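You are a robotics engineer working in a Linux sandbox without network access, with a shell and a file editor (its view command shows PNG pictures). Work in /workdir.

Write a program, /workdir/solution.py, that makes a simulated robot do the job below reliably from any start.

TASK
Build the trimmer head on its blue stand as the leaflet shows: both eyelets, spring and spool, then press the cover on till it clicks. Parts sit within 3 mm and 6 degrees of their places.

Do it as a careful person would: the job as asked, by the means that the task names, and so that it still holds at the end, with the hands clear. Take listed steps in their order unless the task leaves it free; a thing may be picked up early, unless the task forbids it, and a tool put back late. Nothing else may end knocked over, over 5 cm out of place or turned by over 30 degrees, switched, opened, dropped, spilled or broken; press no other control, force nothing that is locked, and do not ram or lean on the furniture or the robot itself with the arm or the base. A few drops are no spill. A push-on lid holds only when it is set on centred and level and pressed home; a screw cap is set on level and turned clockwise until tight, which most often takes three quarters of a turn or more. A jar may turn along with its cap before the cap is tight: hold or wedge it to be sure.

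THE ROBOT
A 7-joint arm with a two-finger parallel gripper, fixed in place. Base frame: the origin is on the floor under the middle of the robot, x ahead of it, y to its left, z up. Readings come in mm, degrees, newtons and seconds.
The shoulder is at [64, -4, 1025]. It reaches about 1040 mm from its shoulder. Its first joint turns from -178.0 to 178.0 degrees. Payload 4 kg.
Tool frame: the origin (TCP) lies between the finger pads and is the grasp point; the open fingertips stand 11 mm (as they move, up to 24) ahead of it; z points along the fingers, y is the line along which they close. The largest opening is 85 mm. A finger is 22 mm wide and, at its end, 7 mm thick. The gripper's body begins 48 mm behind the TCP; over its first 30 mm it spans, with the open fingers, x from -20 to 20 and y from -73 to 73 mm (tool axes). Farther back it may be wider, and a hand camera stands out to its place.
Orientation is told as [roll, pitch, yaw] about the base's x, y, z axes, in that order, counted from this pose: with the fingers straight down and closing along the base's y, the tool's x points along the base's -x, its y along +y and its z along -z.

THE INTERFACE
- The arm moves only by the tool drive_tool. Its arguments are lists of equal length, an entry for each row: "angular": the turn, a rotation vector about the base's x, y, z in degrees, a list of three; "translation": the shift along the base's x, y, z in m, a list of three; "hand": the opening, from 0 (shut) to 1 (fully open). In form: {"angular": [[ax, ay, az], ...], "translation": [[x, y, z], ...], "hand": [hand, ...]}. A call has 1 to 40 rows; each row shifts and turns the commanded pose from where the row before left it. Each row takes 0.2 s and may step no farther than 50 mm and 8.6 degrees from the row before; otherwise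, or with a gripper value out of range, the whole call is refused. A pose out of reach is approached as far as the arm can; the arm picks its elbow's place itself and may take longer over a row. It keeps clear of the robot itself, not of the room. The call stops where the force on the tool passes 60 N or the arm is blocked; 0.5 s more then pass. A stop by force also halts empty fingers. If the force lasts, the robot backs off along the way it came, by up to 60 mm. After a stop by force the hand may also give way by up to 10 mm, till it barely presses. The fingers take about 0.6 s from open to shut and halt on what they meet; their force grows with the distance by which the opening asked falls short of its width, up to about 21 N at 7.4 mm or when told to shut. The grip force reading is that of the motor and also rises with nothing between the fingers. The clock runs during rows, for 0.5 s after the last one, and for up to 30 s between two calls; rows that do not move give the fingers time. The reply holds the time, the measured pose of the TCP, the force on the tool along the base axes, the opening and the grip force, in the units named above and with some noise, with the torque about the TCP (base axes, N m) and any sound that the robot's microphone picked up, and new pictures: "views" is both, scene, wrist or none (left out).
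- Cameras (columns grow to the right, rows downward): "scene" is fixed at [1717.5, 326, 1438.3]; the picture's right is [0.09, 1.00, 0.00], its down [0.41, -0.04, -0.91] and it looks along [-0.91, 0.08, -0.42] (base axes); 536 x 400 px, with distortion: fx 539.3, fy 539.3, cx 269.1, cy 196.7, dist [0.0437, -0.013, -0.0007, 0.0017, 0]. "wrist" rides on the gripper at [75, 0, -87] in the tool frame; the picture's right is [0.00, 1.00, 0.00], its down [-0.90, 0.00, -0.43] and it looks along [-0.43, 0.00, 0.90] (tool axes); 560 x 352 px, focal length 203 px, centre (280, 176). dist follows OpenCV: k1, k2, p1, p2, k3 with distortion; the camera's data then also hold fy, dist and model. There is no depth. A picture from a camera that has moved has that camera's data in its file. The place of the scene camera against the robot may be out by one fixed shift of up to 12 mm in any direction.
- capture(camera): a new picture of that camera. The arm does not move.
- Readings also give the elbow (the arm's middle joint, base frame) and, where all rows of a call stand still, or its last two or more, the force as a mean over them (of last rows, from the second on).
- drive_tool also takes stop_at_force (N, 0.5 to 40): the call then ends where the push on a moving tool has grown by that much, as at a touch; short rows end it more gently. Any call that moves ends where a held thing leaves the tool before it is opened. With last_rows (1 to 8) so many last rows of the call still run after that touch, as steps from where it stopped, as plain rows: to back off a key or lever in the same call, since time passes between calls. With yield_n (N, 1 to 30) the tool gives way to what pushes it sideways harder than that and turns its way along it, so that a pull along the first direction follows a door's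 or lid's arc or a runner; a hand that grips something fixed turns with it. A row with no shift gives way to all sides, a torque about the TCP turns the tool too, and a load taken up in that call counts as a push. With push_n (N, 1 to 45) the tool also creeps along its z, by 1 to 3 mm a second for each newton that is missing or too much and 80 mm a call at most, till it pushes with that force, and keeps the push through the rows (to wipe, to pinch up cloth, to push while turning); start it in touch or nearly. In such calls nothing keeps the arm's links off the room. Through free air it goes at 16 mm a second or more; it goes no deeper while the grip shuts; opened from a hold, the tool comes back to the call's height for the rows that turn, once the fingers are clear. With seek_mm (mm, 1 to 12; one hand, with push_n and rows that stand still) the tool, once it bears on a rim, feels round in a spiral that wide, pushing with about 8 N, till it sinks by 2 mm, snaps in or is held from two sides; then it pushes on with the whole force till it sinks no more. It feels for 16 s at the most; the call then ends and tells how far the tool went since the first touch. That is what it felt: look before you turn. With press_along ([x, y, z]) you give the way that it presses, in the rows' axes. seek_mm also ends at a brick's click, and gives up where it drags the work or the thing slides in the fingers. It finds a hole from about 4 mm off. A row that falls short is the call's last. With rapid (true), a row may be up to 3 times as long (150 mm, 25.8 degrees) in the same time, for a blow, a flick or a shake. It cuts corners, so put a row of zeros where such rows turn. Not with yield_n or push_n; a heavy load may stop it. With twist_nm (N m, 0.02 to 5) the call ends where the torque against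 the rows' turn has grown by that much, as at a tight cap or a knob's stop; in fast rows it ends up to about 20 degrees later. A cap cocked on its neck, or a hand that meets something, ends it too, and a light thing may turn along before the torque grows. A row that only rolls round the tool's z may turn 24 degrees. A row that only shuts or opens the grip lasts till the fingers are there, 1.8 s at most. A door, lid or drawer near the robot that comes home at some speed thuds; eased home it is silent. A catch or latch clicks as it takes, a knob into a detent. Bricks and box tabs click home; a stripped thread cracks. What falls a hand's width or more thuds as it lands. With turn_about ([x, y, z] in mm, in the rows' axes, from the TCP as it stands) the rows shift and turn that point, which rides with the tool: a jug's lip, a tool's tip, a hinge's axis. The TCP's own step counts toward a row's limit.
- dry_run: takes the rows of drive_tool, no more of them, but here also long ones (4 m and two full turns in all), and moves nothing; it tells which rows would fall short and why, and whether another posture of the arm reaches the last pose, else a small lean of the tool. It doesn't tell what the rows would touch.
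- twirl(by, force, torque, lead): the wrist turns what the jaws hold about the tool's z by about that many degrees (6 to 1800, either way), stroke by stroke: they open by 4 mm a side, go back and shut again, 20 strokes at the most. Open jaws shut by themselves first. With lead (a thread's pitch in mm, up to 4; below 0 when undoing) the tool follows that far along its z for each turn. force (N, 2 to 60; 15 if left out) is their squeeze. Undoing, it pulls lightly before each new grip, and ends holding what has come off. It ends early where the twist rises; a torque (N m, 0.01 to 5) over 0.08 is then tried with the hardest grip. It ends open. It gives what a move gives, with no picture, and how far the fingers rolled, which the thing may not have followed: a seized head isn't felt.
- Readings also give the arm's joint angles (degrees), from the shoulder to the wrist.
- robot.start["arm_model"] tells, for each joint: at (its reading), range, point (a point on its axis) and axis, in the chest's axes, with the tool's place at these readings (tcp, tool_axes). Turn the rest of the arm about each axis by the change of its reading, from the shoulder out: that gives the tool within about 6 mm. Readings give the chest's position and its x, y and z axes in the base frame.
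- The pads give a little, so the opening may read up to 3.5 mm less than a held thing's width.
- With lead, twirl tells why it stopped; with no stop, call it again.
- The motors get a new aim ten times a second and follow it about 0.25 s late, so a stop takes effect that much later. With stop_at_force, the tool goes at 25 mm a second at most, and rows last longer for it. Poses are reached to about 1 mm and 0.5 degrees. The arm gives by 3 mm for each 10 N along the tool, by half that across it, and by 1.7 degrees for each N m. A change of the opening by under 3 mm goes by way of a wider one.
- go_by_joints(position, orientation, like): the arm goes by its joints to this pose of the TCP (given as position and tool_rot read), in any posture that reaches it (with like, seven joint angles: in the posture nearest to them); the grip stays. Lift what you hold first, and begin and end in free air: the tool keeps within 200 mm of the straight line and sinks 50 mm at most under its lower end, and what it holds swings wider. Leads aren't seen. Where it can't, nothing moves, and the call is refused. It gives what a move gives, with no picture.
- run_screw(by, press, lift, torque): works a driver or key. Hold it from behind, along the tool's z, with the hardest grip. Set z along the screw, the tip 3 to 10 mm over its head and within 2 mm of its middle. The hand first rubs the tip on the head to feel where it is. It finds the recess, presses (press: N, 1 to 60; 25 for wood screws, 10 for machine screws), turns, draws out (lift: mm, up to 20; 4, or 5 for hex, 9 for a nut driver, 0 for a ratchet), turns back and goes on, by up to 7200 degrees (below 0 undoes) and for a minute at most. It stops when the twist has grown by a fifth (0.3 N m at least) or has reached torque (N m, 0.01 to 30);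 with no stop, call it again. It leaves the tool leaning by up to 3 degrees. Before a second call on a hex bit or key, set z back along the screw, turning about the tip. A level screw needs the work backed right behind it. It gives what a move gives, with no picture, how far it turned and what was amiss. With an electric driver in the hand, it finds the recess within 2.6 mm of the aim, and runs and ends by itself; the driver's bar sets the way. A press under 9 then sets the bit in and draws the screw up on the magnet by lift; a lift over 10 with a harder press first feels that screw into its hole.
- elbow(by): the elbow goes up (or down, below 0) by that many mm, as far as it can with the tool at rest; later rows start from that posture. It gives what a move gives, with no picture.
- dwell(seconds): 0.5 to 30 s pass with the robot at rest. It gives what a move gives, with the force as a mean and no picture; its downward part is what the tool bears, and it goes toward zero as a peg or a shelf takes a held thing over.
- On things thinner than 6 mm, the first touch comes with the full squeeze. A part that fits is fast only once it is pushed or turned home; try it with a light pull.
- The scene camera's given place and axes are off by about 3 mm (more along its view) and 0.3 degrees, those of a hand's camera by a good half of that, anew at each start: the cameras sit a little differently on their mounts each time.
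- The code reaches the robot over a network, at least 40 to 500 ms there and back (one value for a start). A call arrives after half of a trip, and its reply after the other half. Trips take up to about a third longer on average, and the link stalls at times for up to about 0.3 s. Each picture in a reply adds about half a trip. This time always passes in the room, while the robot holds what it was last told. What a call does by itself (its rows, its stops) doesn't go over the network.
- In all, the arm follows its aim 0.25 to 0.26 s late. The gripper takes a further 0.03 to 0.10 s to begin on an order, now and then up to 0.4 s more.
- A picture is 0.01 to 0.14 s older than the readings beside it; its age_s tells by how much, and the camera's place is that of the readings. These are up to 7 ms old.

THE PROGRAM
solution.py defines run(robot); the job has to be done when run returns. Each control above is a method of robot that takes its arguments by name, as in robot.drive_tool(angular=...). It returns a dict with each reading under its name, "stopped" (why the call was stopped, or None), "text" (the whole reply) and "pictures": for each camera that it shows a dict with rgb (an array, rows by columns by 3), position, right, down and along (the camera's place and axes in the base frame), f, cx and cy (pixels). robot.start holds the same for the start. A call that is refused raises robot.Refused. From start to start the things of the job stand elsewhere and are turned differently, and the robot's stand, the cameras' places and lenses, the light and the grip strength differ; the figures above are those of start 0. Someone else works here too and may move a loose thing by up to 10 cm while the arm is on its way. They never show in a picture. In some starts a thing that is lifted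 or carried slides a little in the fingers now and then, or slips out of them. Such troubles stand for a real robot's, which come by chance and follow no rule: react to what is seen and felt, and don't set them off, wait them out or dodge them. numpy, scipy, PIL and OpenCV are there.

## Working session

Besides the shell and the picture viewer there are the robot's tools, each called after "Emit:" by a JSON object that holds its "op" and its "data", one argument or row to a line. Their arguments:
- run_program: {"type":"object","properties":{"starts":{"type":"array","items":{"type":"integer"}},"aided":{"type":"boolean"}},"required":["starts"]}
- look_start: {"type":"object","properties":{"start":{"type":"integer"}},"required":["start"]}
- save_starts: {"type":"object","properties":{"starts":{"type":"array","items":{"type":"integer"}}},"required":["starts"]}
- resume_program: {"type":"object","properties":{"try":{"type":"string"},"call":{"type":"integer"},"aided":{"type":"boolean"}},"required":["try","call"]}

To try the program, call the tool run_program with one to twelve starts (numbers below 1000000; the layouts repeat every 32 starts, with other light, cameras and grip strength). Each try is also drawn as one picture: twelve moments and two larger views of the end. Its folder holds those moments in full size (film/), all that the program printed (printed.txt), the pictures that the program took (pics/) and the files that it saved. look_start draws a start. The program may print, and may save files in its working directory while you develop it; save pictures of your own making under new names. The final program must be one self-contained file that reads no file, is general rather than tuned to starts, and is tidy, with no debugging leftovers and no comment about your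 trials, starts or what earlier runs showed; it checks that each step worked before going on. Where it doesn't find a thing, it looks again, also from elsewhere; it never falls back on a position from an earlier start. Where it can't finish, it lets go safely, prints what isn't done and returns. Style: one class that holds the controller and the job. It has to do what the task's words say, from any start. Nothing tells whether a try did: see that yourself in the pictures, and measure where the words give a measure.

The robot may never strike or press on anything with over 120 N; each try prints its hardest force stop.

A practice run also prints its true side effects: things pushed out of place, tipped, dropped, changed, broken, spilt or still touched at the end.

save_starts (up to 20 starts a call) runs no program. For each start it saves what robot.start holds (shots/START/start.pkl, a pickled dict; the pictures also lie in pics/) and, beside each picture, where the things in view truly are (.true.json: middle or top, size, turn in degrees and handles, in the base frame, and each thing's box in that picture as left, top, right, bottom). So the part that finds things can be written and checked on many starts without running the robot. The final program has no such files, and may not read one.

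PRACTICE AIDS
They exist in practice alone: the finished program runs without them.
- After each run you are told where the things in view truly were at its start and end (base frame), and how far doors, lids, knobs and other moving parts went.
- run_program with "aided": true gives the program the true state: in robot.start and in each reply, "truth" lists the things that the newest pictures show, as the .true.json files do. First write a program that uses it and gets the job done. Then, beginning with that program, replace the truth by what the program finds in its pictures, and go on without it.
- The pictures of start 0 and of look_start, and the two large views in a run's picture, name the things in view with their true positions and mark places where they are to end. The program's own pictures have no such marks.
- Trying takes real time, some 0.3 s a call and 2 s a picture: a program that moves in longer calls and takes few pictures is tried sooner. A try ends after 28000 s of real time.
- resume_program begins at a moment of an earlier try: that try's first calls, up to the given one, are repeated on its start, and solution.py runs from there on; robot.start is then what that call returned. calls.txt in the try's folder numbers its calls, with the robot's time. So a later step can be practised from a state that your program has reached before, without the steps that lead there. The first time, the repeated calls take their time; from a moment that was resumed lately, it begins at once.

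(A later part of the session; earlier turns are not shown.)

```bash
cd /workdir && wc -l src/*.py && cat src/a_head.py src/b_geom.py src/c_motion.py
```

```text
  103 src/a_head.py
   56 src/b_geom.py
   89 src/c_motion.py
  180 src/d_vision.py
   82 src/dev.py
   85 src/e_models.py
   74 src/exp1.py
   22 src/exp2.py
  282 src/f_find.py
  125 src/g_plan.py
  198 src/h_handle.py
   84 src/i_job.py
 1380 total
"""Builds the trimmer head on its stand: both eyelets, spring, spool, then the cover.

Lengths are in mm and angles in degrees; a pose is a 4 x 4 matrix in the base frame.
Things are found by laying edge models over pictures from the wrist camera.
"""
from itertools import product
from types import SimpleNamespace

import cv2
import numpy as np
from scipy.spatial.transform import Rotation

UP = np.array([0.0, 0.0, 1.0])

# The arm and its hand.
HAND_DOWN = np.diag([-1.0, 1.0, -1.0])
CAMERA_IN_TOOL = np.array([75.0, 0.0, -87.0])
FULL_OPENING, PAD_HALF = 85.0, 11.0
UPPER_ARM, FOREARM, HAND_LENGTH, WRIST_REACH = 420.8, 314.4, 309.5, 729.0

# Housing: origin in the middle of its rim, eyelet slots on x, cover notches on y.
RIM_HEIGHT, RIM_INNER, RIM_OUTER, HOUSING_DEPTH = 82.0, 50.0, 54.0, 37.0
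SLOT_HALF, SLOT_DEPTH, POST_END, NOTCH_ANGLE = 6.6, 18.0, 13.0, 76.4
SLOT_RADIUS, SHAFT_RADIUS, SHAFT_TOP = 52.0, 6.0, 11.0
BASE_SIZE = np.array([150.0, 120.0, 10.0])

# The loose parts have their origin in the middle of their top.
EYELET_SIZE, WEB_SIZE = np.array([10.0, 20.0, 18.0]), np.array([5.0, 12.0])
SPRING_RADIUS, SPRING_HEIGHT, WIRE = 10.7, 22.0, 1.5
KNOB_RADIUS, FLANGE_RADIUS, FLANGE_DROP, SPOOL_HEIGHT = 20.0, 42.0, 28.4, 61.0
HOLE_RADIUS, COLLAR_RADIUS, DISC_RADIUS, DISC_DROP = 22.9, 28.0, 55.1, 17.8
COVER_HEIGHT, TAB_RADIUS, TAB_HALF = 36.0, 54.0, 11
SPOOL_SEAT, COVER_SEAT = 28.5, 21.0

# The leaflet leans back from its foot, which lies along its x.
BOARD_HALF, BOARD_HEIGHT, BOARD_LEAN, BOARD_DEPTH, PROP_HALF = 210.0, 265.0, 153.0, 193.0, 135.0

# Other things on the bench are low; a part is lifted over them before it is carried.
TRAY_HEIGHT, CLUTTER_HEIGHT, LIFT = 11.5, 26.0, 38.0


class TrimmerBuilder:
    """Holds the arm's controller, the vision and the job."""

    def __init__(self, robot):
        self.robot = robot
        self.reading = robot.start
        joints = np.array(robot.start["arm_model"]["point"])
        self.shoulder = robot.start["chest position"] + np.append(joints[0, :2], joints[1, 2])
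        self.opening = FULL_OPENING
        self.camera_fix = np.zeros(6)
        self.hand_shapes = {}
        self.bench = self.board = self.held = self.in_hand = None
        self.sync_aim()
        self.views, self.surveys, self.blocked = [], 0, []
        self.picked_at, self.clicked, self.slot_side = None, False, self.bearing(0)

        self.housing = self.part(
            "housing", self.housing_edges, "red", [(RIM_OUTER, 0), (RIM_OUTER, -HOUSING_DEPTH)],
            yaws=range(0, 180, 6), freedom=[3, 3, 5, 0, 0, 4])
        self.eyelet = self.part(
            "eyelet", self.eyelet_edges, "shiny", [(11.2, 0), (11.2, -EYELET_SIZE[2])],
            yaws=range(0, 180, 10), freedom=[2, 2, 2, 0, 0, 5], width=EYELET_SIZE[0], grip=11,
            seats=[self.pose((side * SLOT_RADIUS, 0, 0)) for side in (1, -1)],
            turns=(0, 180), entry=SLOT_DEPTH, caught=SLOT_DEPTH - 1, slack=8,
            nudges=[self.pose((x, y, 0)) for x, y in
                    ((0, 0), (0, 1), (0, -1), (0.8, 0), (-0.8, 0), (0, 2.2), (0, -2.2))])
        around = [self.pose()] + [self.pose(self.bearing(a) * 2.5) for a in (0, 180, 90, 270)]
        self.spring = self.part(
            "spring", self.spring_edges, "shiny",
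            [(SPRING_RADIUS, 0), (SPRING_RADIUS, -SPRING_HEIGHT)],
            yaws=[0], freedom=[2, 2, 0, 0, 0, 0], width=2 * SPRING_RADIUS, grip=16,
            seats=[self.pose(UP * (SPRING_HEIGHT - HOUSING_DEPTH))],
            turns=range(0, 360, 15), entry=HOUSING_DEPTH + SHAFT_TOP, caught=40, slack=12,
            nudges=around)
        self.spool = self.part(
            "spool", self.spool_edges, "pale",
            [(KNOB_RADIUS + 1.5, 0), (FLANGE_RADIUS, -FLANGE_DROP), (FLANGE_RADIUS, -SPOOL_HEIGHT)],
            yaws=[0], freedom=[3, 3, 4, 3, 3, 0], width=2 * KNOB_RADIUS + 2, grip=23,
            seats=[self.pose(UP * SPOOL_SEAT)],
            turns=range(0, 360, 15), entry=SPOOL_HEIGHT + SHAFT_TOP - SPOOL_SEAT,
            caught=15, slack=15, nudges=around)
        self.cover = self.part(
            "cover", self.cover_edges, "yellow",
            [(COLLAR_RADIUS, 0), (DISC_RADIUS, 3 - DISC_DROP), (DISC_RADIUS, -COVER_HEIGHT)],
            yaws=[0], freedom=[3, 3, 6, 6, 6, 0], width=2 * COLLAR_RADIUS + 1, grip=12,
            seats=[self.pose(UP * COVER_SEAT)], turns=(0, 180), entry=SPOOL_SEAT,
            caught=13, slack=4,
            nudges=[self.pose(yaw=yaw) for yaw in sorted(range(-18, 19, 3), key=abs)])

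    @staticmethod
    def part(name, edges, tint, rings, **traits):
        """What is known of a part.

        rings: radii and heights of circles that enclose it. yaws: turns that look different.
        freedom: how far a first guess may be off. width, grip: how wide and deep it is held.
        turns: the turns at which it fits. entry: how far over its seat it begins to engage.
        caught: how far over its seat it is surely guided. slack: where it may be let go.
        nudges: where to try it, one after the other.
        """
        return SimpleNamespace(name=name, edges=edges, tint=tint, rings=rings,
                               radius=rings[-1][0], height=-rings[-1][1], small=rings[-1][0] < 20,
                               pose=None, mounted=False, views=[], ruled_out=[], **traits)

    # -------------------------------------------------------------- geometry

    @staticmethod
    def turned(vector):
        """Rotation matrix of a rotation vector."""
        return Rotation.from_rotvec(np.asarray(vector, float), degrees=True).as_matrix()

    @staticmethod
    def turn_between(start, end):
        return Rotation.from_matrix(end[:3, :3] @ start[:3, :3].T).as_rotvec(degrees=True)

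    @classmethod
    def pose(cls, position=(0, 0, 0), yaw=0.0, axes=None):
        pose = np.eye(4)
        pose[:3, :3] = cls.turned(UP * yaw) if axes is None else axes
        pose[:3, 3] = position
        return pose

    @classmethod
    def raised(cls, pose, by):
        return cls.pose(UP * by) @ pose

    @staticmethod
    def apply(pose, points):
        return np.asarray(points, float) @ pose[:3, :3].T + pose[:3, 3]

    @staticmethod
    def heading(vector):
        return float(np.degrees(np.arctan2(vector[1], vector[0])))

    @staticmethod
    def bearing(angle):
        return np.array([np.cos(np.radians(angle)), np.sin(np.radians(angle)), 0.0])

    @staticmethod
    def wrapped(angle, period=360.0):
        return (angle + period / 2) % period - period / 2

    @staticmethod
    def tilt(axis):
        return float(np.degrees(np.arctan2(np.hypot(axis[0], axis[1]), axis[2])))

    @staticmethod
    def apart(one, other):
        """Distance between two points as seen from above."""
        return np.linalg.norm((np.asarray(one) - other)[..., :2], axis=-1)

    @staticmethod
    def lattice(half, step, heights=(0.0,)):
        """Points of a square grid round the origin."""
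        ticks = np.arange(-(half // step), half // step + 1) * float(step)
        return np.stack(np.meshgrid(ticks, ticks, heights, indexing="ij"), -1).reshape(-1, 3)

    def azimuth(self, point):
        return self.heading(point - self.shoulder)

    # ---------------------------------------------------------------- motion

    @property
    def tool(self):
        axes = Rotation.from_euler("xyz", self.reading["tool_rot"], degrees=True).as_matrix()
        return self.pose(self.reading["position"], axes=axes @ HAND_DOWN)

    @property
    def width(self):
        return float(self.reading["gripper_width"])

    def station(self, tool, last_joint=0.0):
        """A tool pose as position, yaw and lean; the yaw counts the last joint's whole turns."""
        lean = self.bearing(self.heading(tool[:3, 2]) - 90) * self.tilt(-tool[:3, 2])
        yaw = self.heading(self.turned(-lean) @ -tool[:3, 0])
        near = self.azimuth(tool[:3, 3]) - 180 + last_joint
        return np.concatenate([tool[:3, 3], [near + self.wrapped(yaw - near)], lean])

    def tool_at(self, station):
        return self.pose(station[:3], axes=self.turned(station[4:])
                         @ self.turned(UP * station[3]) @ HAND_DOWN)

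    def leaning(self, point, yaw, lean):
        """The hand at a point, turned by yaw, its fingers leant away from the shoulder."""
        return self.tool_at(np.r_[point, yaw, self.bearing(self.azimuth(point) - 90) * lean])

    def between(self, start, end, step):
        """Tool poses along the straight way from one station to another."""
        change = end - start
        count = max(np.linalg.norm(change[:3]) / step,
                    (abs(change[3]) + np.linalg.norm(change[4:])) / 8)
        return [self.tool_at(start + share * change)
                for share in np.linspace(0, 1, int(np.ceil(count)) + 1)]

    def sync_aim(self):
        """Takes the measured pose as the commanded one."""
        self.aim = self.station(self.tool, self.reading["joint angles"][6])

    def drive(self, station=None, step=35.0, rest=0, **options):
        """Goes straight to a station and stands for `rest` rows. False if it was stopped."""
        station = self.aim if station is None else station
        poses = self.between(self.aim, station, step)
        poses += poses[-1:] * max(rest, len(poses) == 1)
        shifts = [((b - a)[:3, 3] / 1000).tolist() for a, b in zip(poses, poses[1:])]
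        turns = [self.turn_between(a, b).round(6).tolist() for a, b in zip(poses, poses[1:])]
        for first in range(0, len(shifts), 40):
            rows = slice(first, first + 40)
            self.reading = self.robot.drive_tool(
                angular=turns[rows], translation=shifts[rows],
                hand=[self.opening / FULL_OPENING] * len(shifts[rows]), **options)
            stopped = self.reading["stopped"] or "out of reach" in self.reading["text"]
            self.clicked |= any(sound in self.reading["text"] for sound in ("snap", "click"))
            if stopped:
                self.sync_aim()
            if self.held and self.width < 0.6 * self.held.width:
                lost, self.held, self.housing.views = self.held, None, []
                lost.pose = self.pose(np.append(self.tool[:2, 3], self.bench + lost.height))
                raise RuntimeError(f"the {lost.name} slipped out of the fingers")
            if stopped:
                return False
        self.aim = station
        return True

    def shift(self, by, turn=(0, 0, 0), **options):
        return self.drive(self.aim + np.r_[by, turn[2], turn[0], turn[1], 0], **options)

    def lower(self, by, force, step=2.5):
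        """Goes down gently. False if something pushed back that hard on the way."""
        return self.shift(-UP * by, step=step, stop_at_force=force)

    def settle(self, goal, tolerance=0.4):
        """Nudges the aim till the fingertips are where the goal pose has them."""
        for _ in range(8):
            miss = self.apply(goal - self.tool, UP * 30)
            turn = self.turn_between(self.tool, goal)
            if np.linalg.norm(miss * [1, 1, 0.4]) < tolerance and abs(turn).max() < 1:
                return
            self.shift(miss * (1 if np.linalg.norm(miss) > 3 else 0.7),
                       turn * (1 if abs(turn).max() > 2 else 0.5), step=10, rest=2)

    def set_opening(self, opening):
        self.opening = float(np.clip(opening, 0.0, FULL_OPENING))
        self.drive(rest=2)

    def load(self):
        """Mean upward force on the resting tool."""
        self.drive(rest=4)
        return self.reading["ft_force"][2]
```

```bash
cd /workdir && cat src/d_vision.py src/e_models.py src/f_find.py
```

```text
    # -------------------------------------------------------------- pictures

    def snap(self, with_load=False):
        """A wrist picture of the resting arm; what it holds is masked out unless asked for."""
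        self.drive(rest=2, views="wrist")
        view = self.view_of(self.reading["pictures"]["wrist"], self.tool, self.width)
        if self.held and not with_load:
            return self.without(view, self.hull(self.held, self.tool @ self.in_hand))
        return view

    def view_of(self, picture, tool, width):
        axes = np.stack([picture["right"], picture["down"], picture["along"]], 1)
        image = cv2.GaussianBlur(picture["rgb"].astype(np.float32), (0, 0), 0.6)
        view = SimpleNamespace(
            image=image, tints=self.tints_of(image), grain=self.grain_of(image),
            camera=self.pose(picture["position"], axes=Rotation.from_matrix(axes).as_matrix()),
            focal=picture["f"], centre=np.array([picture["cx"], picture["cy"]]) - 0.5,
            clear=np.zeros(image.shape[:2], np.uint8))
        view.clear[2:300, 2:-2] = 1
        for corners in self.finger_hulls(width):
            view = self.without(view, self.apply(tool, corners))
        return view

    def without(self, view, corners):
        """The view, with the convex body that has these corners masked out."""
        hull = cv2.convexHull(np.round(self.project(view, corners)).astype(np.int32))
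        clear = cv2.fillConvexPoly(view.clear.copy(), hull, 0)
        return SimpleNamespace(**{**vars(view), "clear": cv2.polylines(clear, [hull], True, 0, 2)})

    @staticmethod
    def tints_of(image):
        """How red, yellow, blue, pale and shiny each pixel is, from 0 to 1."""
        red, green, blue = np.moveaxis(image, 2, 0)
        level, pale = image.max(2) + 15, image.min(2) / 255
        tints = {"red": (red - np.maximum(green, blue)) / level * 4 - 0.6,
                 "yellow": (np.minimum(red, green) - blue) / level * 4 - 0.4,
                 "blue": (blue - red) / level * 4 - 0.2,
                 "pale": pale,
                 "shiny": cv2.morphologyEx(pale, cv2.MORPH_GRADIENT, np.ones((3, 3))) * 4 - 0.15}
        return {name: np.clip(tint, 0, 1) for name, tint in tints.items()}

    @staticmethod
    def grain_of(image):
        """Direction of the edges at each pixel, as a doubled-angle vector of length 0 to 1."""
        across, down = (cv2.Scharr(image, -1, *order) / 32 for order in ((1, 0), (0, 1)))
        parts = [across ** 2 - down ** 2, 2 * across * down, across ** 2 + down ** 2]
        tensor = cv2.GaussianBlur(np.stack([part.sum(2) for part in parts], 2), (0, 0), 0.6)
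        return tensor[..., :2] / (tensor[..., 2:] + 60)

    def camera_of(self, view, fix=None):
        fix = self.camera_fix if fix is None else fix
        return view.camera @ self.pose(fix[:3], axes=self.turned(fix[3:]))

    def project(self, view, points, fix=None):
        camera = self.camera_of(view, fix)
        local = (np.asarray(points, float) - camera[:3, 3]) @ camera[:3, :3]
        return view.centre + view.focal * local[..., :2] / np.maximum(local[..., 2:], 1.0)

    @staticmethod
    def sample(image, pixels, mode=cv2.INTER_LINEAR):
        flat = pixels.reshape(-1, 2).astype(np.float32)
        sheet = np.pad(flat, ((0, 256 - len(flat) % 256), (0, 0))).reshape(-1, 256, 2)
        values = cv2.remap(image, sheet, None, mode).reshape(-1, *image.shape[2:])
        return values[:len(flat)].reshape(pixels.shape[:-1] + image.shape[2:])

    def in_clear(self, view, pixels):
        return self.sample(view.clear, pixels, cv2.INTER_NEAREST) > 0

    def tint_at(self, views, tint, points):
        """Mean tint of points over the views that show them, and how many do."""
        total, count = 0.0, 0
        for view in views:
            pixels = self.project(view, points)
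            seen = self.in_clear(view, pixels)
            total, count = total + seen * self.sample(view.tints[tint], pixels), count + seen
        return total / np.maximum(count, 1), count

    # -------------------------------------------------------- laying models

    def outline(self, model, pose, view):
        """A model's visible edge points, their pixels and the edges' normals there."""
        points, tangents = model(self.apply(np.linalg.inv(pose), self.camera_of(view)[:3, 3]))
        pixels = self.project(view, self.apply(pose, points))
        along = self.project(view, self.apply(pose, points + 0.1 * tangents)) - pixels
        normals = along[:, ::-1] * [-1, 1] / (np.linalg.norm(along, axis=1)[:, None] + 1e-9)
        return points, pixels, normals

    @staticmethod
    def doubled(normals):
        return np.stack([normals ** 2 @ [1, -1], 2 * normals.prod(1)], 1)

    def search(self, model, poses, shifts, views):
        """Tries each pose at each shift. Gives the best and how well its edges' directions fit."""
        best = None, -1.0
        for pose in poses:
            total, count, most = np.zeros(len(shifts)), 0, 20
            for view in views:
                points, pixels, normals = self.outline(model, pose, view)
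                most = max(most, len(points) // 2)
                if self.in_clear(view, pixels).any():
                    pixels = self.project(view, self.apply(pose, points) + shifts[:, None])
                    seen = self.in_clear(view, pixels)
                    total += ((self.sample(view.grain, pixels) * self.doubled(normals)).sum(2)
                              * seen).sum(1)
                    count = count + seen.sum(1)
            scores = total / np.maximum(count, most)
            if scores.max() > best[1]:
                best = self.pose(shifts[scores.argmax()]) @ pose, scores.max()
        return best

    def find_edges(self, view, pixels, normals, reach):
        """Offset along each normal of the clearest edge nearby, and its contrast."""
        offsets = np.arange(-reach - 1, reach + 1.01, 0.25)
        across = pixels[:, None] + normals[:, None] * offsets[:, None]
        along = normals[:, None, ::-1] * [0.8, -0.8]
        profile = sum(self.sample(view.image, across + k * along, cv2.INTER_CUBIC)
                      for k in (-1, 0, 1)) / 3
        slope = np.linalg.norm(profile[:, 4:] - profile[:, :-4], axis=2)
        before, middle, after = slope[:, :-2], slope[:, 1:-1], slope[:, 2:]
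        offsets = offsets[3:-3]
        merit = middle * ((middle >= before) & (middle > after)) \
            * np.exp(-0.5 * (offsets / reach) ** 2)
        best = np.arange(len(pixels)), merit.argmax(1)
        bend = before[best] - 2 * middle[best] + after[best] - 1e-6
        fine = 0.125 * np.clip((before[best] - after[best]) / bend, -1, 1)
        return offsets[best[1]] + fine, middle[best] * (merit[best] > 0)

    def match(self, model, pose, view, reach):
        """Pairs the visible edge points of a model with edges in a picture."""
        points, pixels, normals = self.outline(model, pose, view)
        offsets, contrast = self.find_edges(view, pixels, normals, reach)
        seen = self.in_clear(view, pixels)
        return SimpleNamespace(view=view, points=points[seen], normals=normals[seen],
                               pixels=(pixels + normals * offsets[:, None])[seen],
                               offsets=offsets[seen], found=contrast[seen] > 3.0)

    def fit(self, model, pose, views, freedom, reaches=(4, 3, 2, 1.5), apparent=None):
        """Moves a model's edges onto those in the pictures.

        `freedom` is how far the pose may be off along and about its own axes (0: fixed).
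        Given the `apparent` pose in each view, it refines the camera's mount too.
        """
        spread = np.r_[freedom, np.array([2, 2, 2, 0.2, 0.2, 0.2]) * bool(apparent)]
        free = np.flatnonzero(spread)
        state = np.concatenate([np.zeros(6), self.camera_fix])

        def moved(state):
            return pose @ self.pose(state[:3], axes=self.turned(state[3:6]))

        def misses(state, matches):
            placed = moved(state)
            return np.concatenate([
                ((self.project(m.view, self.apply(placed, m.points), state[6:]) - m.pixels)
                 * m.normals).sum(1)[m.found] for m in matches])

        for reach in reaches:
            poses, apparent = apparent or [moved(state)] * len(views), None
            matches = [self.match(model, *pair, reach) for pair in zip(poses, views)]
            for _ in range(4):
                miss = misses(state, matches)
                slopes = np.stack([(misses(state + 1e-3 * np.eye(12)[k], matches) - miss) / 1e-3
                                   for k in free], 1)
                weighted = slopes.T / (1 + (miss / (0.25 * reach)) ** 2)
                prior = 1.0 / spread[free] ** 2
                state[free] -= np.linalg.solve(weighted @ slopes + np.diag(prior),
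                                               weighted @ miss + prior * state[free])
            self.camera_fix = state[6:].copy()
        return moved(state)

    def support(self, model, pose, views):
        """Share of a model's visible edge points that lie on a like edge in the pictures."""
        hits = []
        for view in views:
            match = self.match(model, pose, view, 1.0)
            grain = self.sample(view.grain, match.pixels)
            along = (grain * self.doubled(match.normals)).sum(1) > 0.7 * np.hypot(*grain.T)
            hits.extend(match.found & along & (abs(match.offsets) < 0.8))
        return sum(hits) / max(len(hits), 20)

    # -------------------------------------------------- edges of the parts

    @staticmethod
    def line(start, end, count):
        start, end = np.array(start, float), np.array(end, float)
        shares = np.arange(1, count + 1)[:, None] / (count + 1)
        return np.stack([start + shares * (end - start),
                         np.tile((end - start) / np.linalg.norm(end - start), (count, 1))])

    @staticmethod
    def arc(radius, height, count, first=0.0, last=360.0):
        angle = np.radians(first + (last - first) * (np.arange(count) + 0.5) / count)
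        cos, sin, zero = np.cos(angle), np.sin(angle), np.zeros(count)
        return np.stack([np.stack([radius * cos, radius * sin, zero + height], 1),
                         np.stack([-sin, cos, zero], 1)])

    @staticmethod
    def mirrored(quarter):
        quarter = np.concatenate(quarter, 1)
        return np.concatenate([quarter * [x, y, 1] for x in (1, -1) for y in (1, -1)], 1)

    @staticmethod
    def unhidden(edges, eye, solid, depth):
        """The edge points from which the way to the eye does not pass through the solid."""
        way = eye - edges[0]
        way /= np.linalg.norm(way, axis=1)[:, None]
        path = edges[0][:, None] + way[:, None] * np.linspace(1.0, depth, 40)[:, None]
        x, y, z = abs(path[..., 0]), abs(path[..., 1]), path[..., 2]
        return edges[:, ~solid(x, y, z, np.hypot(x, y)).any(1)]

    def housing_edges(self, eye):
        notch = self.bearing(NOTCH_ANGLE)
        long, wide, base = BASE_SIZE / [2, 2, 1] - UP * RIM_HEIGHT
        quarter = [self.line(RIM_INNER * notch, RIM_OUTER * notch, 3),
                   self.line((RIM_INNER, SLOT_HALF, 0), (RIM_OUTER, SLOT_HALF, 0), 3),
                   self.line((long, 0, base), (long, wide, base), 6),
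                   self.line((0, wide, base), (long, wide, base), 7)]
        for radius in (RIM_INNER, RIM_OUTER):
            quarter += [self.arc(radius, 0, 16, 17, NOTCH_ANGLE - 2),
                        self.line((radius, SLOT_HALF, 0), (radius, POST_END, 0), 2),
                        self.arc(radius, -SLOT_DEPTH, 3, NOTCH_ANGLE + 3, 90)]

        def solid(x, y, z, radius):
            wall = (abs(radius - SLOT_RADIUS) < 1.7) & (y > SLOT_HALF) & (x > 12.5) & (z < -0.3)
            bowl = (radius < RIM_OUTER + 2) & (abs(z + 30) < 11)
            return wall | bowl | ((radius < SHAFT_RADIUS + 2) & (z < SHAFT_TOP + 2))
        return self.unhidden(self.mirrored(quarter), eye, solid, 100.0)

    def eyelet_edges(self, eye):
        (thick, long, _), (groove, web) = EYELET_SIZE / 2, WEB_SIZE / 2
        quarter = []
        for z in (0, -EYELET_SIZE[2]):
            quarter += [self.line((thick, -0.5, z), (thick, long, z), 3 if z else 6),
                        self.line((groove, web, z), (groove, long, z), 1 if z else 2),
                        self.line((groove, long, z), (thick, long, z), 1 if z else 2),
                        self.line((-0.5, web, z), (groove, web, z), 1 if z else 2)]
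        quarter.append(self.line((thick, long, 0), (thick, long, -EYELET_SIZE[2]), 3))

        def solid(x, y, z, _radius):
            body = (x < thick) & (y < long) & (z < 0) & (z > -EYELET_SIZE[2])
            return body & ((x > groove) | (y < web))
        return self.unhidden(self.mirrored(quarter), eye, solid, 20.0)

    def spring_edges(self, eye):
        edges = np.concatenate([self.arc(SPRING_RADIUS, -WIRE, 48),
                                self.arc(SPRING_RADIUS, 1 - SPRING_HEIGHT, 18)], 1)
        return self.unhidden(edges, eye, lambda x, y, z, radius:
                             (radius < SPRING_RADIUS + 0.5) & (z < -WIRE - 0.1), 25.0)

    def spool_edges(self, eye):
        edges = np.concatenate([self.arc(KNOB_RADIUS, 0, 36),
                                self.arc(FLANGE_RADIUS, -FLANGE_DROP, 72)], 1)
        return self.unhidden(edges, eye, lambda x, y, z, radius:
                             (radius < KNOB_RADIUS + 3) & (z < -0.1), 50.0)

    def cover_edges(self, eye):
        edges = np.concatenate([self.arc(HOLE_RADIUS, 0, 48), self.arc(COLLAR_RADIUS, 0, 24),
                                self.arc(DISC_RADIUS, -DISC_DROP, 90)], 1)
        return self.unhidden(edges, eye, lambda x, y, z, radius:
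                             (radius < COLLAR_RADIUS + 3) & (z < -0.1), 40.0)

    def board_edges(self, _eye):
        foot, top = np.array([BOARD_HALF, 0, 0]), np.array([BOARD_HALF, BOARD_LEAN, BOARD_HEIGHT])
        corners = [foot, top, top * [-1, 1, 1], -foot]
        return np.concatenate([self.line(corners[k - 1], corners[k], 25) for k in range(4)], 1)

    # ------------------------------------------------------- finding things

    def hull(self, part, pose):
        """Points that enclose a part."""
        return self.apply(pose, np.concatenate([self.arc(*ring, 16)[0] for ring in part.rings]))

    def blobs(self, part, views, centre, half, count):
        """Points level with `centre` and round it that stand out in the part's tint and size."""
        step = max(2, round(part.radius / 10))
        points = centre + self.lattice(half, step)
        tint, seen = self.tint_at(views, part.tint, points)
        side = round(len(points) ** 0.5)
        tint, seen = (np.float32(layer).reshape(side, side) for layer in (tint, seen > 0))
        radii = np.linalg.norm(self.lattice(15, 1), axis=1).reshape(31, 31) * step

        def mean(inner, outer):
            ring = np.float32((radii >= inner) & (radii < outer))
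            ring /= ring.sum()
            return cv2.filter2D(tint, -1, ring) / np.maximum(cv2.filter2D(seen, -1, ring), 0.6)
        around = mean(part.radius + 8, part.radius + 20)
        merit = mean(0, part.radius) - around * (2 if part.tint == "shiny" else 1)
        peak = merit == cv2.dilate(merit, np.uint8(radii < 1.5 * part.radius))
        merit = (merit * peak).ravel()
        return [(points[k], merit[k]) for k in np.argsort(-merit)[:count] if merit[k] > 0.02]

    def find_bench(self, views):
        """Height of the bench, from where the views agree on the red housing."""
        blobs = [blob for drop in range(40, 330, 20)
                 for blob in self.blobs(self.housing, views, self.shoulder - UP * drop, 1000, 1)]
        found = [self.search(self.housing_edges,
                             [self.pose(point, yaw) for yaw in range(0, 180, 15)],
                             self.lattice(12, 3, (-6, 2, 10, 18, 26)), views)
                 for point, _ in sorted(blobs, key=lambda blob: -blob[1])[:3]]
        pose, score = max(found, key=lambda guess: guess[1], default=(None, 0))
        if score < 0.35:
            raise RuntimeError("the housing is not in sight")
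        return self.fit(self.housing_edges, pose, views, [5, 5, 9, 0, 0, 6])[2, 3] - RIM_HEIGHT

    def find_board(self, views):
        """The leaflet's pose: a board that is white within and not around. None if not seen."""
        white = 0.7 * np.percentile([view.tints["pale"] for view in views], 98.5)
        for view in views:
            view.tints["white"] = cv2.morphologyEx(np.float32(view.tints["pale"] > white),
                                                   cv2.MORPH_CLOSE, np.ones((25, 25)))
        spots = np.array(list(product((-1.1, -0.93, -0.3, 0.3, 0.93, 1.1),
                                      (-0.1, 0.06, 0.35, 0.65, 0.95, 1.06))))
        within = (abs(spots[:, 0]) < 1) & (abs(spots[:, 1] - 0.5) < 0.5)
        spots = spots[:, [0, 1, 1]] * [BOARD_HALF, BOARD_LEAN, BOARD_HEIGHT]

        def best(yaw, feet):
            tint, seen = self.tint_at(views, "white", spots @ self.turned(UP * -yaw) + feet[:, None])
            merits = (np.where(within, 2 * tint - 1, -tint) * seen).sum(1)
            return merits.max(), yaw, feet[merits.argmax()]
        feet = self.shoulder * [1, 1, 0] + self.lattice(900, 24, [self.bench])
        rough = [best(yaw, feet[(feet - self.shoulder) @ self.bearing(yaw + 90) > 250])
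                 for yaw in range(0, 360, 8)]
        fine = [best(yaw + turn, foot + self.lattice(30, 5)) for turn in range(-6, 7, 2)
                for _, yaw, foot in sorted(rough, key=lambda guess: -guess[0])[:3]]
        poses = [self.pose(foot, yaw) for _, yaw, foot in sorted(fine, key=lambda g: -g[0])[:8]]
        pose, _ = self.search(self.board_edges, poses, self.lattice(20, 2), views)
        pose = self.fit(self.board_edges, pose, views, [9, 9, 9, 0, 0, 3], (8, 5, 3, 2))
        return pose if self.support(self.board_edges, pose, views) > 0.5 else None

    def masked(self, views, but=None):
        """The views without the leaflet and the large parts, all but one."""
        bodies = [self.hull(part, part.pose) for part in (self.housing, self.spool, self.cover)
                  if part.pose is not None and part is not but and part is not self.held]
        if self.board is not None:
            bodies.append(self.apply(self.board, [
                (side * BOARD_HALF, y, z) for side in (1, -1)
                for y, z in ((0, 0), (BOARD_DEPTH, 0), (BOARD_LEAN, BOARD_HEIGHT))]))
        for body in bodies:
            views = [self.without(view, body) for view in views]
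        return views

    def guesses(self, part, views, centre, half):
        """Poses round `centre` at which the views may show the part, the likeliest first."""
        views = self.masked(views, but=part)
        top = self.bench + (RIM_HEIGHT if part is self.housing else part.height + 2)
        level = np.append(centre[:2], top - part.height / 3)
        shifts = self.lattice(6, 1.5) if part.small else self.lattice(12, 3, (-4, 0, 4, 8))
        found = []
        for point, merit in self.blobs(part, views, level, half, 3 if part is self.housing else 16):
            poses = [self.pose(np.append(point[:2], top), yaw) for yaw in part.yaws]
            pose, score = self.search(part.edges, poses, shifts, views)
            if part.small:
                found.append((pose, score + merit / 2 - self.apart(point, centre) / 1500))
            elif score > 0.4:
                found.append((pose, score))
        return [pose for pose, _ in sorted(found, key=lambda guess: -guess[1])]

    def middle(self):
        """The middle of the large parts."""
        return np.mean([part.pose[:3, 3] for part in (self.housing, self.spool, self.cover)
                        if part.pose is not None], 0)

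    def survey(self):
        """Looks over the bench from high up, wider each time, and places the large things."""
        self.surveys += 1
        fan = np.arange(-15.0, 86, 25) if self.surveys == 1 \
            else np.arange(-50.0, 100, 25) + 9 * (self.surveys % 3)
        if self.azimuth(self.tool[:3, 3]) > fan.mean():
            fan = fan[::-1]
        views = []
        for azimuth in fan:
            goal = self.leaning(self.shoulder + self.bearing(azimuth) * 480 + UP * 100,
                                azimuth - 180, 25)
            if self.bench is None:
                self.drive(self.overhead(self.aim, goal[2, 3]))
                self.drive(self.station(goal))
            else:
                self.travel(goal)
            views.append(self.snap())
        if self.bench is None:
            self.bench = self.find_bench(views)
        if self.board is None:
            self.board = self.find_board(views)
        loose = [part for part in (self.housing, self.cover, self.spool)
                 if not part.mounted and part is not self.held]
        self.views, self.eyelet.ruled_out, self.spring.ruled_out = [], [], []
        before = self.housing.pose
        for part in loose:
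            part.pose = None
        for part in loose:
            part.pose = next(iter(self.guesses(part, views, self.shoulder, 1000)), None)
        guess, self.housing.pose = self.housing.pose, before
        if guess is not None:
            self.follow_housing(guess)
        if guess is None or not self.inspect(self.housing, guess):
            raise RuntimeError("the housing is not in sight")

    def look_round(self, centre, outs, asides, height):
        """Pictures from a grid of places over a point, outward from the shoulder and sideways."""
        azimuth, views = self.azimuth(centre), []
        for row, aside in enumerate(asides):
            for out in outs[::-1 if row % 2 else 1]:
                spot = np.append(centre[:2], self.bench) \
                    + self.bearing(azimuth) * out + self.bearing(azimuth + 90) * aside
                spot -= self.bearing(self.azimuth(spot)) * max(0, self.apart(spot, self.shoulder) - 840)
                try:
                    views.append(self.look(spot, spot + UP * height, self.azimuth(spot) - 180, 12))
                except RuntimeError as setback:
                    if self.reading["stopped"] or len(outs) == 1:
                        raise setback
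        return views

    def locate(self, part, guess, view, half):
        """The part's pose in one picture, up to `half` from a guess. None if it is not there."""
        views = self.sight(part, [view], guess)
        poses = [guess @ self.pose(yaw=self.wrapped(yaw, 180)) for yaw in part.yaws]
        pose, _ = self.search(part.edges, poses, self.lattice(half, 1 if part.small else 2), views)
        if part.freedom[2] > 2:
            pose, _ = self.search(part.edges, [pose], self.lattice(5, 1, range(-9, 10, 3)), views)
        pose = self.fit(part.edges, pose, views, part.freedom)
        return pose if self.support(part.edges, pose, views) > (0.7 if part.small else 0.55) else None

    def inspect(self, part, guess):
        """Looks closely where the part is thought to be, and keeps its pose if it is there."""
        centre = guess[:3, 3]
        out = self.bearing(self.azimuth(centre))
        views = [self.look(centre, centre + UP * 135 + out * (0 if part.small else 25))]
        pose = self.locate(part, guess, views[0], 9 if part.small else 16)
        if pose is None:
            return False
        if not part.small:
            views.append(self.look(centre, centre + UP * 135 + self.tool[:3, 0] * 75))
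            pose = self.fit(part.edges, pose, self.sight(part, views, pose), part.freedom)
        part.pose, part.views = pose, views
        if part is self.housing:
            self.follow_housing(pose)
        return True

    def sight(self, part, views, pose=None):
        """The views without the large things that stand higher than this part."""
        top = (part.pose if pose is None else pose)[2, 3]
        for other in (self.housing, self.spool, self.cover):
            if other is not part and other is not self.held and other.pose is not None \
                    and other.pose[2, 3] > top + 9:
                views = [self.without(view, self.hull(other, other.pose)) for view in views]
        return views

    def follow_housing(self, pose):
        """Keeps the housing's slots apart although both look alike, and what sits in it."""
        if pose[:3, 0] @ self.slot_side < 0:
            pose = pose @ self.pose(yaw=180)
        self.housing.pose, self.slot_side = pose, pose[:3, 0]
        if self.spool.mounted:
            self.spool.pose = pose @ self.spool.seats[0]

    def inspect_guesses(self, part, views, centre, half, count):
        fresh = [pose for pose in self.guesses(part, views, centre, half)
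                 if all(self.apart(pose[:3, 3], place) > 12 for place in part.ruled_out)]
        for pose in fresh[:count]:
            if part.small:
                part.ruled_out.append(pose[:3, 3])
            if self.apart(pose[:3, 3], self.shoulder) < 930 and self.inspect(part, pose):
                return True
        return False

    def find(self, part):
        """Looks for a part where it last was, then round there, then over the whole bench."""
        if part.pose is not None:
            last = part.pose
            if self.inspect(part, last):
                return
            part.ruled_out = []
            views = self.look_round(last[:3, 3], (-60, 60), (-50, 50), 230 + part.height)
            if self.inspect_guesses(part, views, last[:3, 3], 200, 4):
                return
            self.survey()
        for _ in range(2):
            if part.small:
                offset = 40 * (self.surveys % 3 - 1)
                self.views = self.views or self.look_round(
                    self.middle(), np.array([-190, -65, 65, 190]) + offset,
                    (130 + offset, offset - 130), 240)
                if self.inspect_guesses(part, self.views, self.middle(), 450, 9):
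                    return
            elif part.pose is not None and self.inspect(part, part.pose):
                return
            self.survey()
        raise RuntimeError(f"the {part.name} is nowhere to be seen")

    def calibrate(self):
        """Refines the camera's mount and the bench's height from views of the housing."""
        housing = self.housing
        if not housing.views:
            self.find(housing)
        centre, views = housing.pose[:3, 3], list(housing.views)
        for turn, lean, back in ((135, 0, 35), (135, 24, 75), (45, 0, 35),
                                 (-45, 0, 35), (-135, 0, 35), (-135, 24, 75)):
            yaw = self.azimuth(centre) - 180 + turn
            views.append(self.look(centre, centre + UP * 140 - self.bearing(yaw) * back, yaw, lean))
        seen = [(self.locate(housing, housing.pose, view, 14), view) for view in views]
        seen = [(pose, view) for pose, view in seen if pose is not None]
        if len(seen) >= 6:
            poses, views = zip(*seen)
            pose = self.fit(housing.edges, housing.pose, views, [5, 5, 9, 0, 0, 3], (6, 3, 2, 1.5), poses)
            if min(self.support(housing.edges, pose, [view]) for view in views) > 0.55:
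                housing.pose, housing.freedom[2], self.bench = pose, 0, pose[2, 3] - RIM_HEIGHT
                return
        self.camera_fix, housing.views = np.zeros(6), []
        raise RuntimeError("the views of the housing do not agree")

    def tab_turn(self, pose, views):
        """How far the cover's tabs are turned from the y of its pose, and how plain they are."""
        total, count = np.zeros(720), np.zeros(720)
        for view, drop in product(views, (25, 27, 29)):
            points = self.arc(TAB_RADIUS, -drop, 720, 89.75, 449.75)[0]
            way = self.apply(np.linalg.inv(pose), self.camera_of(view)[:3, 3]) - points
            facing = (way[:, :2] * points[:, :2]).sum(1) / TAB_RADIUS > 0.3 * way[:, 2]
            yellow, seen = self.tint_at([view], "yellow", self.apply(pose, points))
            total, count = total + yellow * seen * facing, count + seen * facing
        total, count = total.reshape(2, 360).sum(0), count.reshape(2, 360).sum(0)
        angles = np.arange(360) / 2
        off = abs(self.wrapped(angles[:, None] - angles, 180))

        def mean(window):
            return window @ total / np.maximum(window @ count, 30)
        merits = mean(off <= TAB_HALF) - mean((off > TAB_HALF) & (off < 2 * TAB_HALF))
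        return self.wrapped(angles[merits.argmax()], 180), merits.max()

    def find_tabs(self):
        """Turns the cover's pose so that its tabs lie on its y, from views under its edge."""
        cover, views = self.cover, []
        centre = cover.pose[:3, 3]

        def look_from(angle):
            side = self.bearing(angle)
            views.append(self.look(centre + side * TAB_RADIUS - UP * 27,
                                   centre + side * 150 + UP * 115))
        near = self.azimuth(centre) + 180
        for angle in (-60, 0, 60):
            look_from(near + angle)
        turn, _ = self.tab_turn(cover.pose, self.sight(cover, views))
        look_from(near + self.wrapped(self.heading(cover.pose[:3, 1]) + turn - near, 180))
        pose = self.fit(cover.edges, cover.pose, cover.views + self.sight(cover, views), cover.freedom)
        turn, merit = self.tab_turn(pose, self.sight(cover, views))
        if merit < 0.25:
            raise RuntimeError("the cover's tabs are not in sight")
        cover.pose = pose @ self.pose(yaw=turn)
```

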